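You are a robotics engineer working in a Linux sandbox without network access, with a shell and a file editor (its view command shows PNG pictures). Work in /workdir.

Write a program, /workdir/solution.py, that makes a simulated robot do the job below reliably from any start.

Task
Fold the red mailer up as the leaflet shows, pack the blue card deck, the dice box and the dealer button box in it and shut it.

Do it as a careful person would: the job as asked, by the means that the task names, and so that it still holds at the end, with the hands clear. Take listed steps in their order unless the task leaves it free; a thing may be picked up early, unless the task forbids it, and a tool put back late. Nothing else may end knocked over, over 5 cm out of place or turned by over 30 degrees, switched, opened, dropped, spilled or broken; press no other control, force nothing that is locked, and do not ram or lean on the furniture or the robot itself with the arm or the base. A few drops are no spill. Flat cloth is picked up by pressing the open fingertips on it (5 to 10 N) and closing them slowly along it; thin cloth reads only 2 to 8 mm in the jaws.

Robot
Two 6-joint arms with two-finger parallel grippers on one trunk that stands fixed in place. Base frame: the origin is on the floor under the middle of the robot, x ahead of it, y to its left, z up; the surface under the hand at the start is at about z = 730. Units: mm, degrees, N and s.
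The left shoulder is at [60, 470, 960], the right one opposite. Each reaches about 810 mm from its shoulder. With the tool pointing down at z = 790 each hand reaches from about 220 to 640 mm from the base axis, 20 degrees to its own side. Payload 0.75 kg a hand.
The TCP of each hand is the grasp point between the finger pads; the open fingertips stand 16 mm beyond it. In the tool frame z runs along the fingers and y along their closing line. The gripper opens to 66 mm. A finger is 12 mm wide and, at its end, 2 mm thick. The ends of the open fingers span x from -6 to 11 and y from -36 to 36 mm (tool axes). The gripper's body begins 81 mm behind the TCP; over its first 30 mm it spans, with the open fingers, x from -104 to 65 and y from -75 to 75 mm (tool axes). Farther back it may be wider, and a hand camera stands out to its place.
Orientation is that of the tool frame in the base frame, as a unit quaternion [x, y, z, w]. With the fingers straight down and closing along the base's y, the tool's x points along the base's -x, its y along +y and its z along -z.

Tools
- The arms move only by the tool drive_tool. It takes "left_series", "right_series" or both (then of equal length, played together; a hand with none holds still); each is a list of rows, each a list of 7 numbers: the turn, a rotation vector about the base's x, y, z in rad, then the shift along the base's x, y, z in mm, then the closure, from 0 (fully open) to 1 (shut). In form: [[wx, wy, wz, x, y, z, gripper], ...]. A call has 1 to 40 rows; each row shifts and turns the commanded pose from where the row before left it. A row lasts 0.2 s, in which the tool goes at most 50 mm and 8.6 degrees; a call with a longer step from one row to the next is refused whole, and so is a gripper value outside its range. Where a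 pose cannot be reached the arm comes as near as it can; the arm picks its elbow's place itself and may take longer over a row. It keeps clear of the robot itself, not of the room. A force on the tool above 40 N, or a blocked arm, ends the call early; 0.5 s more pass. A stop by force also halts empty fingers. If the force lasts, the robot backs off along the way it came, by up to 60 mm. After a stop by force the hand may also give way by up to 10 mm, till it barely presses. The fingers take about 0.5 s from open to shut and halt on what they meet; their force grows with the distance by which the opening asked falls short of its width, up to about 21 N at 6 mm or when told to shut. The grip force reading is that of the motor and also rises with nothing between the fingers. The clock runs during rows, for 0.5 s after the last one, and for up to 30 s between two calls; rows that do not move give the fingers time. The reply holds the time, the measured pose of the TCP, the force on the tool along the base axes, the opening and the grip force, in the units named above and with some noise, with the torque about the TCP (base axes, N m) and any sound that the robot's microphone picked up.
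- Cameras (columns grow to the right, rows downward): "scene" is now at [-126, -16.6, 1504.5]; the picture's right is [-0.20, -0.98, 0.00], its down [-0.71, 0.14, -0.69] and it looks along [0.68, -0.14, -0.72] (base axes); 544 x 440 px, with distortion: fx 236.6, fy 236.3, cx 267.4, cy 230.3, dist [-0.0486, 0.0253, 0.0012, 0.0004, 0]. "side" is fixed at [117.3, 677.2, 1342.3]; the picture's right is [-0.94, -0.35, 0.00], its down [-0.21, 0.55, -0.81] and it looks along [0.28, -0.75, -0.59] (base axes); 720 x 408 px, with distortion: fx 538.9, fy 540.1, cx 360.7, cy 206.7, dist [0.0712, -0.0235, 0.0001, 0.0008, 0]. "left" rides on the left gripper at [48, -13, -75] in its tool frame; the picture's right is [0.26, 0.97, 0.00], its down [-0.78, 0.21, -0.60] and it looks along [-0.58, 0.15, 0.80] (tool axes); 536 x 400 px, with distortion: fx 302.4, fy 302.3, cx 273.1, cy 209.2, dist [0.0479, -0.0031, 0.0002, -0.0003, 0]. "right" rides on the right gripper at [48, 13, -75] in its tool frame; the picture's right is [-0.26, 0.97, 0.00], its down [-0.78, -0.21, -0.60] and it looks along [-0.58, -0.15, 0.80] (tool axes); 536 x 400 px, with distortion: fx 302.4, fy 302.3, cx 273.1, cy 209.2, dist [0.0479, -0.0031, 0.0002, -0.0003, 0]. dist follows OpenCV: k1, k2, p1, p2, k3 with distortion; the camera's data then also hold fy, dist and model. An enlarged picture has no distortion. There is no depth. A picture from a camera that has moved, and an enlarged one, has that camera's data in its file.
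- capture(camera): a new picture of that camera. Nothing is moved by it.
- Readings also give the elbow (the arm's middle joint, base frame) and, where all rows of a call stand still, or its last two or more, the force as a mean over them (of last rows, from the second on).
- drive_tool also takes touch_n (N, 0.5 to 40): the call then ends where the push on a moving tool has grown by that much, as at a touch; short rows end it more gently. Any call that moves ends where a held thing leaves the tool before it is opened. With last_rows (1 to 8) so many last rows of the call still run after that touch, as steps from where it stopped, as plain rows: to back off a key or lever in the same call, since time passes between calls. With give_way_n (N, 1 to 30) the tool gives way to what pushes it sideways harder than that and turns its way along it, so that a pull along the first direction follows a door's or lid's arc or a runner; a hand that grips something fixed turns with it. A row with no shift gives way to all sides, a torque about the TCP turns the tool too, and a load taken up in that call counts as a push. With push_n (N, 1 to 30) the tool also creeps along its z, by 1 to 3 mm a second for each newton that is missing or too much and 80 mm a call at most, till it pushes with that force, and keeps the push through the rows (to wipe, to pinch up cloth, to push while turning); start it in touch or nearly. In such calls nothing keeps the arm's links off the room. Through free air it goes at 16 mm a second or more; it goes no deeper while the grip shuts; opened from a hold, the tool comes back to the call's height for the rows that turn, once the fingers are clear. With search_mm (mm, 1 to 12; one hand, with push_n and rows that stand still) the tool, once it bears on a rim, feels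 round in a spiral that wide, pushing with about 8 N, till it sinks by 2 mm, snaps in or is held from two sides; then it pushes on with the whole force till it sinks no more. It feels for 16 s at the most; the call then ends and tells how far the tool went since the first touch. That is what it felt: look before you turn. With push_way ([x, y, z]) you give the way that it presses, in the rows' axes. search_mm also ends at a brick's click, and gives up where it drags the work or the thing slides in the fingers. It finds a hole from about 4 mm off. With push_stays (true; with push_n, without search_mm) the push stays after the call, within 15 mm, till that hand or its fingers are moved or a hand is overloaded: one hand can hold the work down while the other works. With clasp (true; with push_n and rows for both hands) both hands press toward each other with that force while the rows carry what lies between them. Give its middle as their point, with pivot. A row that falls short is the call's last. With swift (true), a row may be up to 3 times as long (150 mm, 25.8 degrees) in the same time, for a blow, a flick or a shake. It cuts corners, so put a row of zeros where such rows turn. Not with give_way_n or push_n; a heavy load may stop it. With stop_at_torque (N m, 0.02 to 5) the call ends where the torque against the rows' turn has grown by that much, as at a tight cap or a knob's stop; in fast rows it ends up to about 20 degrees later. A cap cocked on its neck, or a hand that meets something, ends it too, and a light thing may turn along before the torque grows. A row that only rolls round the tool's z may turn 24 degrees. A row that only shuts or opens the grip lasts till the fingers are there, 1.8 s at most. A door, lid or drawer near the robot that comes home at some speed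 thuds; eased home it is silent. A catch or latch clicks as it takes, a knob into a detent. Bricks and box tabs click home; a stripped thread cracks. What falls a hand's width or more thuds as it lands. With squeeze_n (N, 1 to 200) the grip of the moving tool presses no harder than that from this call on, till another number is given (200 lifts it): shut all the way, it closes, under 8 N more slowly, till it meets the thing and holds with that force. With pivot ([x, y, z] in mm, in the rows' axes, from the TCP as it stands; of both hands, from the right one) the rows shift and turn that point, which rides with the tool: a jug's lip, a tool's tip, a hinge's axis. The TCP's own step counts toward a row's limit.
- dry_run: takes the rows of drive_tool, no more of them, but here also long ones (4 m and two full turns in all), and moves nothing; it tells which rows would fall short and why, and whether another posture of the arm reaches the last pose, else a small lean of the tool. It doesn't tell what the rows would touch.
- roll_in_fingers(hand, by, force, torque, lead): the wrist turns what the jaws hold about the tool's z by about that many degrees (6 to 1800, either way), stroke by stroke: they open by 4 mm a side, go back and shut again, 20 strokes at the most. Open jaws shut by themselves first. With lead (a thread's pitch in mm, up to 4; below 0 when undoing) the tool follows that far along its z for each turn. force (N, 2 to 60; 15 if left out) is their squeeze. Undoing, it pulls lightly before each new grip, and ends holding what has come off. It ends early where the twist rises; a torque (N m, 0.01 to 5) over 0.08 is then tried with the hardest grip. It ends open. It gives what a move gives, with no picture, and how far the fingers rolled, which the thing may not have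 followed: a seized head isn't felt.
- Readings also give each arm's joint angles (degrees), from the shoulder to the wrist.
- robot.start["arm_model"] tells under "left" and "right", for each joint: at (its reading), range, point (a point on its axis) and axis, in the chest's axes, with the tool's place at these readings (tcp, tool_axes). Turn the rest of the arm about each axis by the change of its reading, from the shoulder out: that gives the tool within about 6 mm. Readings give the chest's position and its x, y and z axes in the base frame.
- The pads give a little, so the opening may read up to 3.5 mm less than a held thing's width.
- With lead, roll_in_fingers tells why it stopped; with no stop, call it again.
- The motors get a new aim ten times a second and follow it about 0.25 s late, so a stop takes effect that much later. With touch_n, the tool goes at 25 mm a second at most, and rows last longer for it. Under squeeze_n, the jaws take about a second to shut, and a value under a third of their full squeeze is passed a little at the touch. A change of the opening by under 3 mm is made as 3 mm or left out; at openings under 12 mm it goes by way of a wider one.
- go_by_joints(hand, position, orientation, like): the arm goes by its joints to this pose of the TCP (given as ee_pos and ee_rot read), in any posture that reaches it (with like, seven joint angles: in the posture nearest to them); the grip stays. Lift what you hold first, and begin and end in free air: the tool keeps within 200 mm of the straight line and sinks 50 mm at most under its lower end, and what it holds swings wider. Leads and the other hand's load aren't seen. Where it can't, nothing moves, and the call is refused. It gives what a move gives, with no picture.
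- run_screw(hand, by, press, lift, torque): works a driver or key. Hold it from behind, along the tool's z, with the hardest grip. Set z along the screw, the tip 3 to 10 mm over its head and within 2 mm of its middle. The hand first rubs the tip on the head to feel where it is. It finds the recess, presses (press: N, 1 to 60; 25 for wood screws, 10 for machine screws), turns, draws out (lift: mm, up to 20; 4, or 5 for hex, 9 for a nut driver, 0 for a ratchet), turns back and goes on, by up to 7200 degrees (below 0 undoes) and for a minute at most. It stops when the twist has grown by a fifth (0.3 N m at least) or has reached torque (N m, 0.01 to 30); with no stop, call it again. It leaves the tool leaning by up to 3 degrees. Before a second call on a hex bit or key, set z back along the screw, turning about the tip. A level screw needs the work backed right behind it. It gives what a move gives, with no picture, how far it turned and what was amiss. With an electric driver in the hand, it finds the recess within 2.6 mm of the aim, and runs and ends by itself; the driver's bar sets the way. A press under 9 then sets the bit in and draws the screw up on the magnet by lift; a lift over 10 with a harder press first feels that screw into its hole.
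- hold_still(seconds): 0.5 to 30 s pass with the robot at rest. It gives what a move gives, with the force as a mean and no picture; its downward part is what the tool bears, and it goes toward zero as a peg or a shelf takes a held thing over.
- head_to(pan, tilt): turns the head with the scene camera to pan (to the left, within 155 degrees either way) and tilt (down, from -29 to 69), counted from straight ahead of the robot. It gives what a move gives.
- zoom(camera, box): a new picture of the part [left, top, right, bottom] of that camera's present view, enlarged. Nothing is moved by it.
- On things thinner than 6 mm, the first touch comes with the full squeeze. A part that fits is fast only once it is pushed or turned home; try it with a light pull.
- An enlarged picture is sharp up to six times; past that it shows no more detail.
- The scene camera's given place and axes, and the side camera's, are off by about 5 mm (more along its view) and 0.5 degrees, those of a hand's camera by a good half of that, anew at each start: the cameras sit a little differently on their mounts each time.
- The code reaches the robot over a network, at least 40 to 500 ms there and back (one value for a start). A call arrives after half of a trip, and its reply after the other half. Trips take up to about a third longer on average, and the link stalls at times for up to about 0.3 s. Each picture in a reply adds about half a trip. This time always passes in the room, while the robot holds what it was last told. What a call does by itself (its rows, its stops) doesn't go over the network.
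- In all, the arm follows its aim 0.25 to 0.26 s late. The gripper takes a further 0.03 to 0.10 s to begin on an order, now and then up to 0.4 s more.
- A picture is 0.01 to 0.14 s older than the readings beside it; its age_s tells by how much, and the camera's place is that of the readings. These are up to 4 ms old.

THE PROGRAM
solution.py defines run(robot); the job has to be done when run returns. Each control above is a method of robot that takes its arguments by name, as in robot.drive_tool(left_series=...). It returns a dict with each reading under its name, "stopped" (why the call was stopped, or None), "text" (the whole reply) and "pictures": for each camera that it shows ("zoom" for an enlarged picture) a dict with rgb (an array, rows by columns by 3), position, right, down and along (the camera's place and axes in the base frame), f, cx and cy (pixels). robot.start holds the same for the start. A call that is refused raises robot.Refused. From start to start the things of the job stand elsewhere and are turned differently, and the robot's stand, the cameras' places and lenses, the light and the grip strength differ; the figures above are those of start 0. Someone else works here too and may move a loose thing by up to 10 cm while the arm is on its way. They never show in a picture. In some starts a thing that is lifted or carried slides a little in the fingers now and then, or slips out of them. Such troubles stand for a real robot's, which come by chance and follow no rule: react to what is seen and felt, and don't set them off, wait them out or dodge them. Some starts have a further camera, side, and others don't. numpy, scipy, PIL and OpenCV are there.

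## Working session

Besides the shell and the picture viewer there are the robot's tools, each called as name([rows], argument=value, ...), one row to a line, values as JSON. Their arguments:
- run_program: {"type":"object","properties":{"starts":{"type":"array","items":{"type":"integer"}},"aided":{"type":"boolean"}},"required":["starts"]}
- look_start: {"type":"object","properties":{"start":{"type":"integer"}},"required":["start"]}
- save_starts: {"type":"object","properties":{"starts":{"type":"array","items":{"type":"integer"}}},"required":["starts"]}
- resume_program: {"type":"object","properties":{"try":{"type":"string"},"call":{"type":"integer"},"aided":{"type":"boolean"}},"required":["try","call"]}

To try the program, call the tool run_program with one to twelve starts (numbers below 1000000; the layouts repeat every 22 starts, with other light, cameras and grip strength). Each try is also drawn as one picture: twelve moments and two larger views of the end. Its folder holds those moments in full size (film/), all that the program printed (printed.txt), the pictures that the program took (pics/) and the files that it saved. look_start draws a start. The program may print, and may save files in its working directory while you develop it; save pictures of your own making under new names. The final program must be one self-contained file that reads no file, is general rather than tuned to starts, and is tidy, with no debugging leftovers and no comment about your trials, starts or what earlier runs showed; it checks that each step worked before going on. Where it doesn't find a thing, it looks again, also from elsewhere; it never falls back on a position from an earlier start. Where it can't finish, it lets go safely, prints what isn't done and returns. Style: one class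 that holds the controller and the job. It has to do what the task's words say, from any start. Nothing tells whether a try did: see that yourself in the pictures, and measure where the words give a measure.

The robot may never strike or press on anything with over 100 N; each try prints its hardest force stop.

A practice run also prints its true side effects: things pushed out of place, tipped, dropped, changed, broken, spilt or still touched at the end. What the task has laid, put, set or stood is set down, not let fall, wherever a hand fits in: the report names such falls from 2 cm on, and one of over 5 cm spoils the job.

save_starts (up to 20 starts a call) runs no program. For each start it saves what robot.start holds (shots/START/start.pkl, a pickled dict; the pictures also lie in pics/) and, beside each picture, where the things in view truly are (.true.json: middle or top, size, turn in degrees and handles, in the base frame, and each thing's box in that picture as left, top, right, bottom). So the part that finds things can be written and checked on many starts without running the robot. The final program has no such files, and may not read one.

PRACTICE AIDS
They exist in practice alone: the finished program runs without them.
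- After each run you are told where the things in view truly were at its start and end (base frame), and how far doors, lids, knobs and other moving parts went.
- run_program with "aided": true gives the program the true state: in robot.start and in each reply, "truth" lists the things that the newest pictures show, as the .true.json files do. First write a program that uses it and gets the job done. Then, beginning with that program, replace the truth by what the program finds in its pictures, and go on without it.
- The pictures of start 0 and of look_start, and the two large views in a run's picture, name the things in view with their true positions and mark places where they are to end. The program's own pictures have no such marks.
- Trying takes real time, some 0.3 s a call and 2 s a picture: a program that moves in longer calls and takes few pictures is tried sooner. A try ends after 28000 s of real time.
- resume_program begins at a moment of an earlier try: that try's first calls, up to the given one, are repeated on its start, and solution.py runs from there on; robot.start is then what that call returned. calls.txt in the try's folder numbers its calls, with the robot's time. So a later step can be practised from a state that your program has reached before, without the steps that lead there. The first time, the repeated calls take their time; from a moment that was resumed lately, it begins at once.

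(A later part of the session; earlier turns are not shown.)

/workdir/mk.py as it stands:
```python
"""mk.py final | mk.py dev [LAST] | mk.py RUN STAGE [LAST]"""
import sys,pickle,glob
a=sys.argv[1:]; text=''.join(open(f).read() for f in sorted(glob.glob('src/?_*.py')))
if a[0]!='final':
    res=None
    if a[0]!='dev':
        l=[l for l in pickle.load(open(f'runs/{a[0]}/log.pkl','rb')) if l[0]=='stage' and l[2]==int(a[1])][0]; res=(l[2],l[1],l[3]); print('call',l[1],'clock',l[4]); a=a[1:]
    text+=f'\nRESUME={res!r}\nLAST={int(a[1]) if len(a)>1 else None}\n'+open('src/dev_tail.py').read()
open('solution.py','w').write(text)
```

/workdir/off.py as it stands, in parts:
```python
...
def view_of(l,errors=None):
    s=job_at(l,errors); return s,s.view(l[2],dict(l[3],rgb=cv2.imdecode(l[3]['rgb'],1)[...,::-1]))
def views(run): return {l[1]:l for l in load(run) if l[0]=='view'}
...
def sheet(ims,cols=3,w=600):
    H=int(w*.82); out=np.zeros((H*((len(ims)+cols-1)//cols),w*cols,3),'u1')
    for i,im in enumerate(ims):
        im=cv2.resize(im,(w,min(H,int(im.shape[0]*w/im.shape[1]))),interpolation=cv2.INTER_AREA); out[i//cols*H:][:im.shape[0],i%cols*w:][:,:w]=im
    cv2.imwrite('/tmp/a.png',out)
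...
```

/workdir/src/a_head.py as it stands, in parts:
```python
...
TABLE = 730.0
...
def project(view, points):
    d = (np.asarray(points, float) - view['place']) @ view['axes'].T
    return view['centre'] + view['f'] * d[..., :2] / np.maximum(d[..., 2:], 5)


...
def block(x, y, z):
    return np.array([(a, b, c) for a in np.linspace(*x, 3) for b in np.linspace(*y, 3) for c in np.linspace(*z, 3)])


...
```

```bash
cd /workdir && for r in 2 6 7 8 9 10 11 12 13 14; do echo "-- $r"; grep -e '!!' -e ahead -e 'in box' runs/058_start$r/say.txt | grep -v -e "click" | grep -v 'None' | sed -e 's/  */ /g' | cut -c1-170 | head -14; done
```

```text
-- 2
 !! 225 lift_edge 1016 ['stopped in row 13 (left hand): the force on the tool passed its limit at 40 N (the readings are from after the stop); the commanded pose is now t
 !! 327 bend_knee 1278 ['stopped in row 11 (left hand): the force on the tool passed its limit at 40 N (the readings are from after the stop); the commanded pose is now t
-- 6
 !! 65 goto 569 ['stopped in row 5 (right hand): the held thing left the tool; the commanded pose is now the measured one']
 !! 245 bend_knee 1278 ['stopped in row 11 (right hand): the held thing left the tool; the commanded pose is now the measured one']
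341 ahead 0.0
348 in box blue card deck [ 0.6 2. -0.2] (array([ 3.1, 26.7, 12. ]), 89.0, 0)
368 ahead 0.0
376 in box dice box [ 1.5 1. -0.3] (array([ 3.9, -40.4, 12. ]), -1.0, 0)
394 ahead 1.0
402 in box dealer button box [-0.4 -1. 1.8] (array([ 2. , 23.5, 29. ]), -1.0, 0)
-- 7
 !! 272 bend_knee 1278 ['stopped in row 11 (right hand): the held thing left the tool; the commanded pose is now the measured one']
-- 8
315 ahead 0.0
323 in box blue card deck [ 0.5 -3. 0.2] (array([ 1.5, 20.3, 12. ]), 88.0, 0)
347 ahead -1.0
355 in box dice box [1.8 0. 0.3] (array([ 2. , -41.9, 12. ]), 178.0, 0)
374 ahead 1.0
382 in box dealer button box [0.3 2. 0.3] (array([ 2.3, 24.3, 29. ]), -2.0, 0)
-- 9
 !! 328 goto 569 ['stopped in row 13 (left hand): the held thing left the tool; the commanded pose is now the measured one']
353 ahead 0.0
361 in box blue card deck [-1.8 -1. 0.6] (array([ 1.8, 26.5, 12. ]), 90.0, 0)
379 ahead 2.0
386 in box dice box [ 5.7 -0. -0.4] (array([ 8.3, -38.8, 12. ]), 180.0, 0)
405 ahead 0.0
412 in box dealer button box [ 4.2 -1.1 -1.5] (array([ 6.7, 26.3, 29. ]), 179.0, 0)
-- 10
316 ahead -6.0
323 in box blue card deck [-3. 1. -0.1] (array([-5.2, 31.6, 12. ]), 91.0, 0)
342 ahead 3.0
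348 in box dice box [ 5. 1. -0.] (array([ 3.6, -33.5, 12. ]), 1.0, 0)
368 ahead 1.0
375 in box dealer button box [ 2. -1. 1.] (array([-0.4, 30.5, 29. ]), -90.0, 0)
-- 11
338 ahead 1.0
345 in box blue card deck [ 3.2 -3. -0.5] (array([ 3.6, 29.2, 12. ]), 91.0, 0)
362 ahead 2.0
368 in box dice box [ 4.6 -0.1 0.3] (array([ 5.3, -33.1, 12. ]), -179.0, 0)
386 ahead 2.0
394 in box dealer button box [ 1.3 2. -0.6] (array([ 1.1, 33.9, 29. ]), -89.0, 0)
-- 12
 !! 91 slide 934 ["right hand out of reach, approached as far as the arm can: row 5 (row 5: the arm would meet the robot's body; short by 5.0 mm and 1.0 degrees)"]
 !! 262 latch_side 1289 ['stopped in row 6 (right hand): the force on the tool passed its limit at 40 N (the readings are from after the stop); the commanded pose is now 
 !! 305 latch_side 1289 ['stopped in row 5 (right hand): the force on the tool passed its limit at 41 N (the readings are from after the stop); the commanded pose is now 
 !! 346 latch_side 1289 ['stopped in row 5 (right hand): the force on the tool passed its limit at 41 N (the readings are from after the stop); the commanded pose is now 
 !! 388 latch_side 1289 ['stopped in row 5 (right hand): the force on the tool passed its limit at 41 N (the readings are from after the stop); the commanded pose is now 
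 !! 430 latch_side 1289 ['stopped in row 6 (right hand): the force on the tool passed its limit at 40 N (the readings are from after the stop); the commanded pose is now 
-- 13
 !! 252 bend_knee 1278 ['stopped in row 11 (right hand): the held thing left the tool; the commanded pose is now the measured one']
 !! 253 move 550 ['stopped in row 4 (right hand): the held thing left the tool; the commanded pose is now the measured one']
 !! 298 bend_knee 1278 ['stopped in row 11 (left hand): the held thing left the tool; the commanded pose is now the measured one']
333 ahead 4.0
340 in box blue card deck [ 3.9 -2.1 0.1] (array([ 8.9, 25.6, 12. ]), 92.0, 0)
364 ahead 1.0
372 in box dice box [-0.2 2.4 0. ] (array([ 5.8, -36.4, 12. ]), 2.0, 0)
397 ahead 0.0
405 in box dealer button box [-0. 1. 0.1] (array([ 5.8, 28.6, 29. ]), -178.0, 0)
-- 14
 !! 304 bend_knee 1278 ['stopped in row 11 (left hand): the force on the tool passed its limit at 40 N (the readings are from after the stop); the commanded pose is now t
```

```bash
cd /workdir && cat > /tmp/lf.py <<'E'
from off import *
ims=[]
for r in (2,6,7,8,9,10,11,12,13):
    V=views(f'058_start{r}'); l=V[min(V)]; s,v=view_of(l)
    im=v['rgb'].clip(0,255).astype('u1')[...,::-1].copy()
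    P=project(v,block((640,680),(-280,280),(TABLE+20,TABLE+240))); a,b=P.min(0),P.max(0)
    cv2.rectangle(im,tuple(a.astype(int).tolist()),tuple(b.astype(int).tolist()),(0,255,255),1)
    y=int(project(v,(605,0,TABLE))[1]); cv2.line(im,(0,y),(543,y),(0,255,0),1)
    ims.append(cv2.resize(im[40:300,110:430],None,fx=2,fy=2))
sheet(ims,3,500)
E
PYTHONPATH=. python /tmp/lf.py
```

```text
Traceback (most recent call last):
  File "/tmp/lf.py", line 1, in <module>
    from off import *
  File "/workdir/off.py", line 4, in <module>
    exec(compile(''.join(open(f).read() for f in sorted(glob.glob('/workdir/src/?_*.py')))+open('/workdir/src/dev_tail.py').read(),'solution.py','exec'))
    ~~~~^^^^^^^^^^^^^^^^^^^^^^^^^^^^^^^^^^^^^^^^^^^^^^^^^^^^^^^^^^^^^^^^^^^^^^^^^^^^^^^^^^^^^^^^^^^^^^^^^^^^^^^^^^^^^^^^^^^^^^^^^^^^^^^^^^^^^^^^^^^^^^^^^
  File "solution.py", line 8, in <module>
    import cv2
ModuleNotFoundError: No module named 'cv2'
```

View /tmp/a.png

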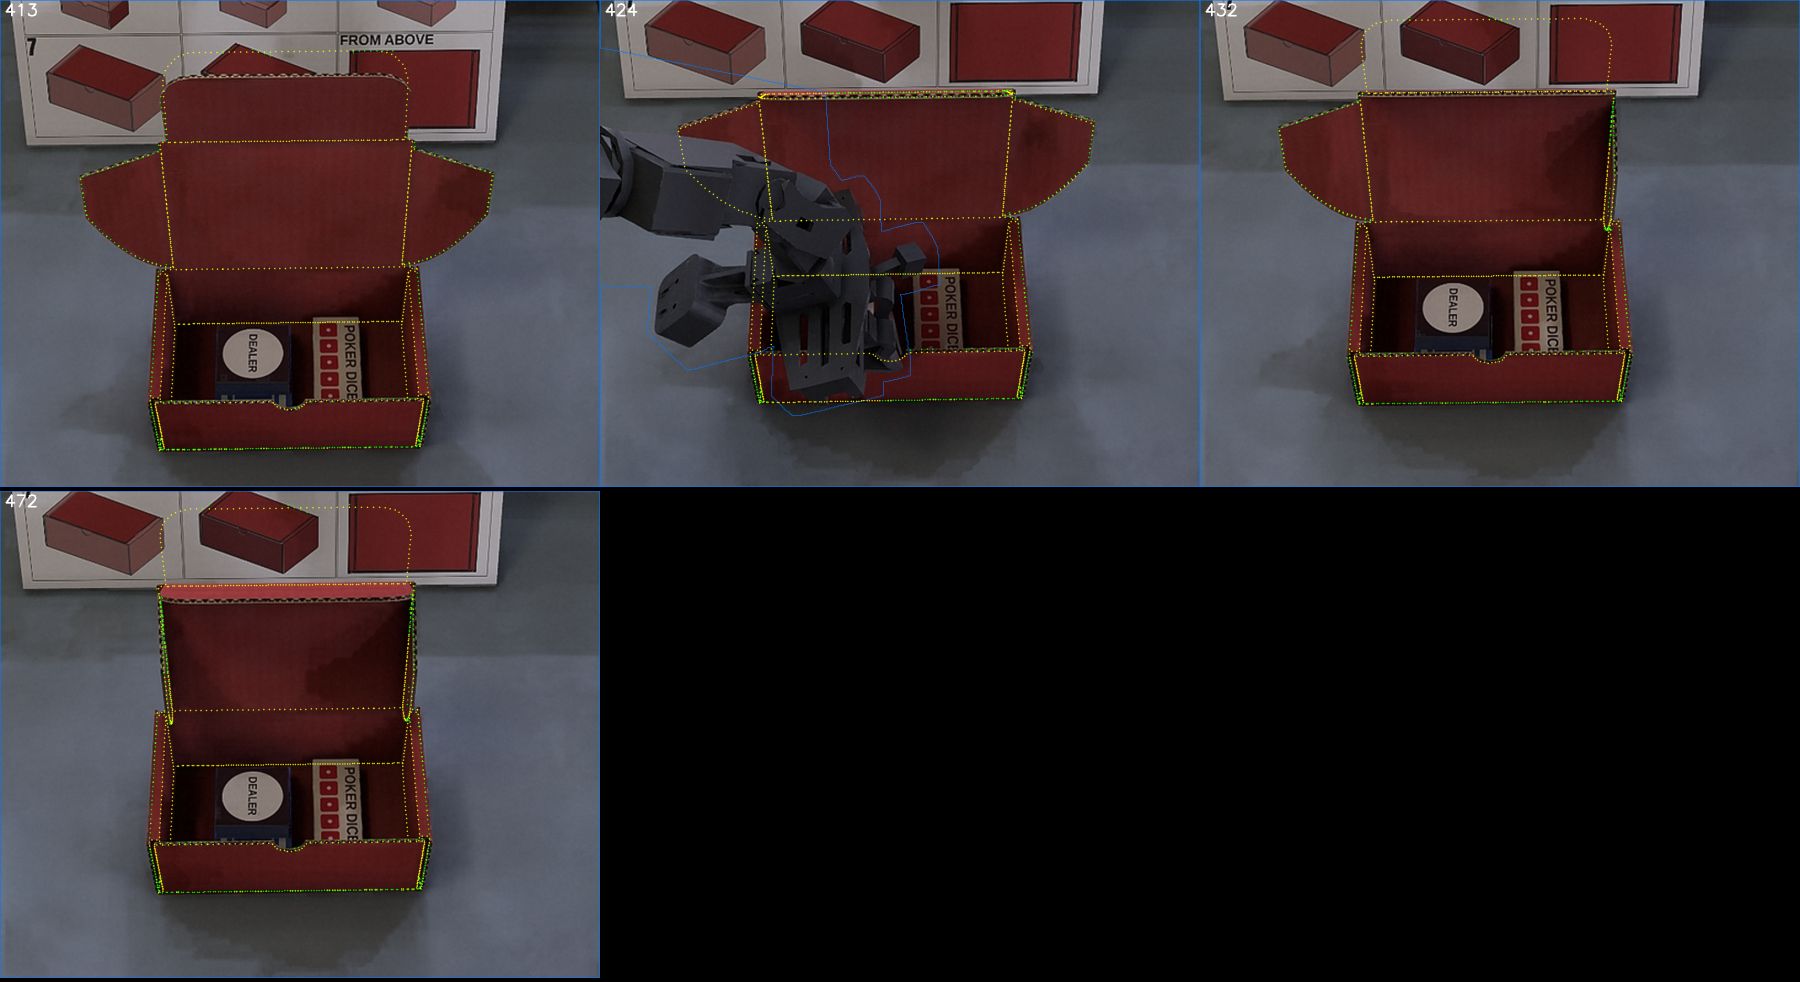

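```bash
cd /workdir && python - < /tmp/lf.py && echo ok
```

```text
ok
```

View /tmp/a.png

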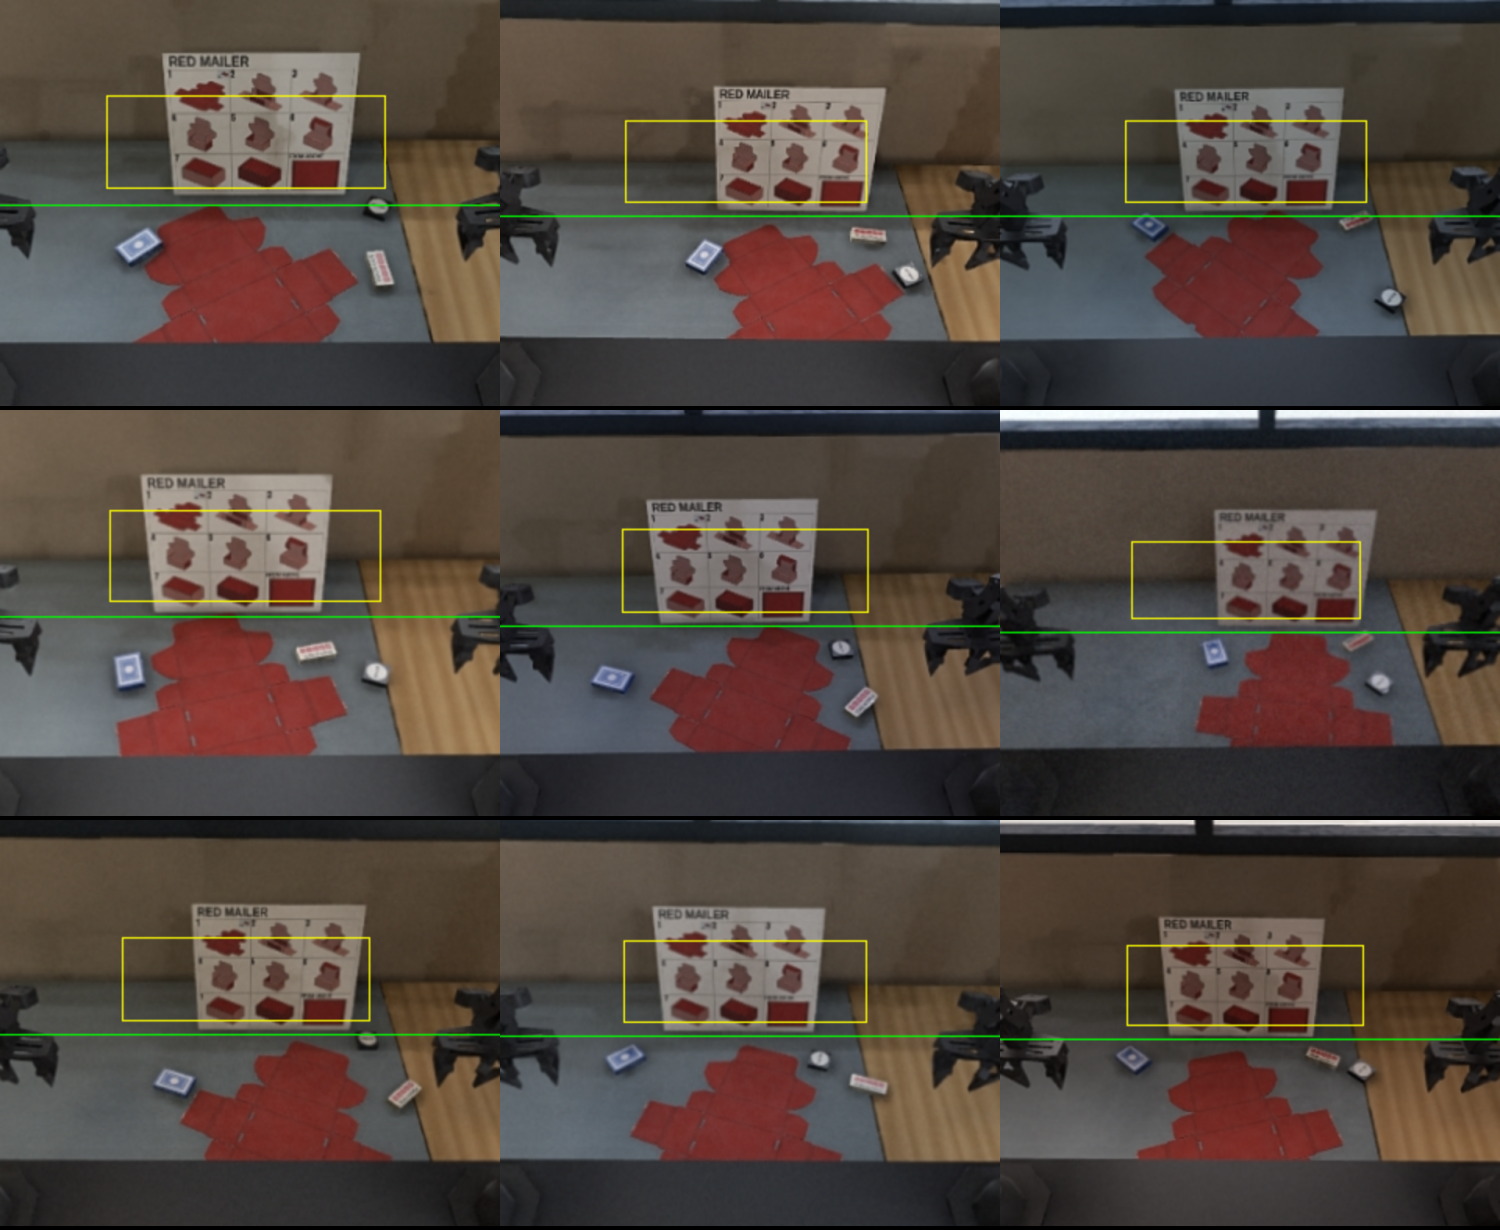

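```bash
cd /workdir && python mock.py 6 0 1 | tail -1 && python mk.py dev
```

```text
== end [ 277. -158.   30.] t 66
```

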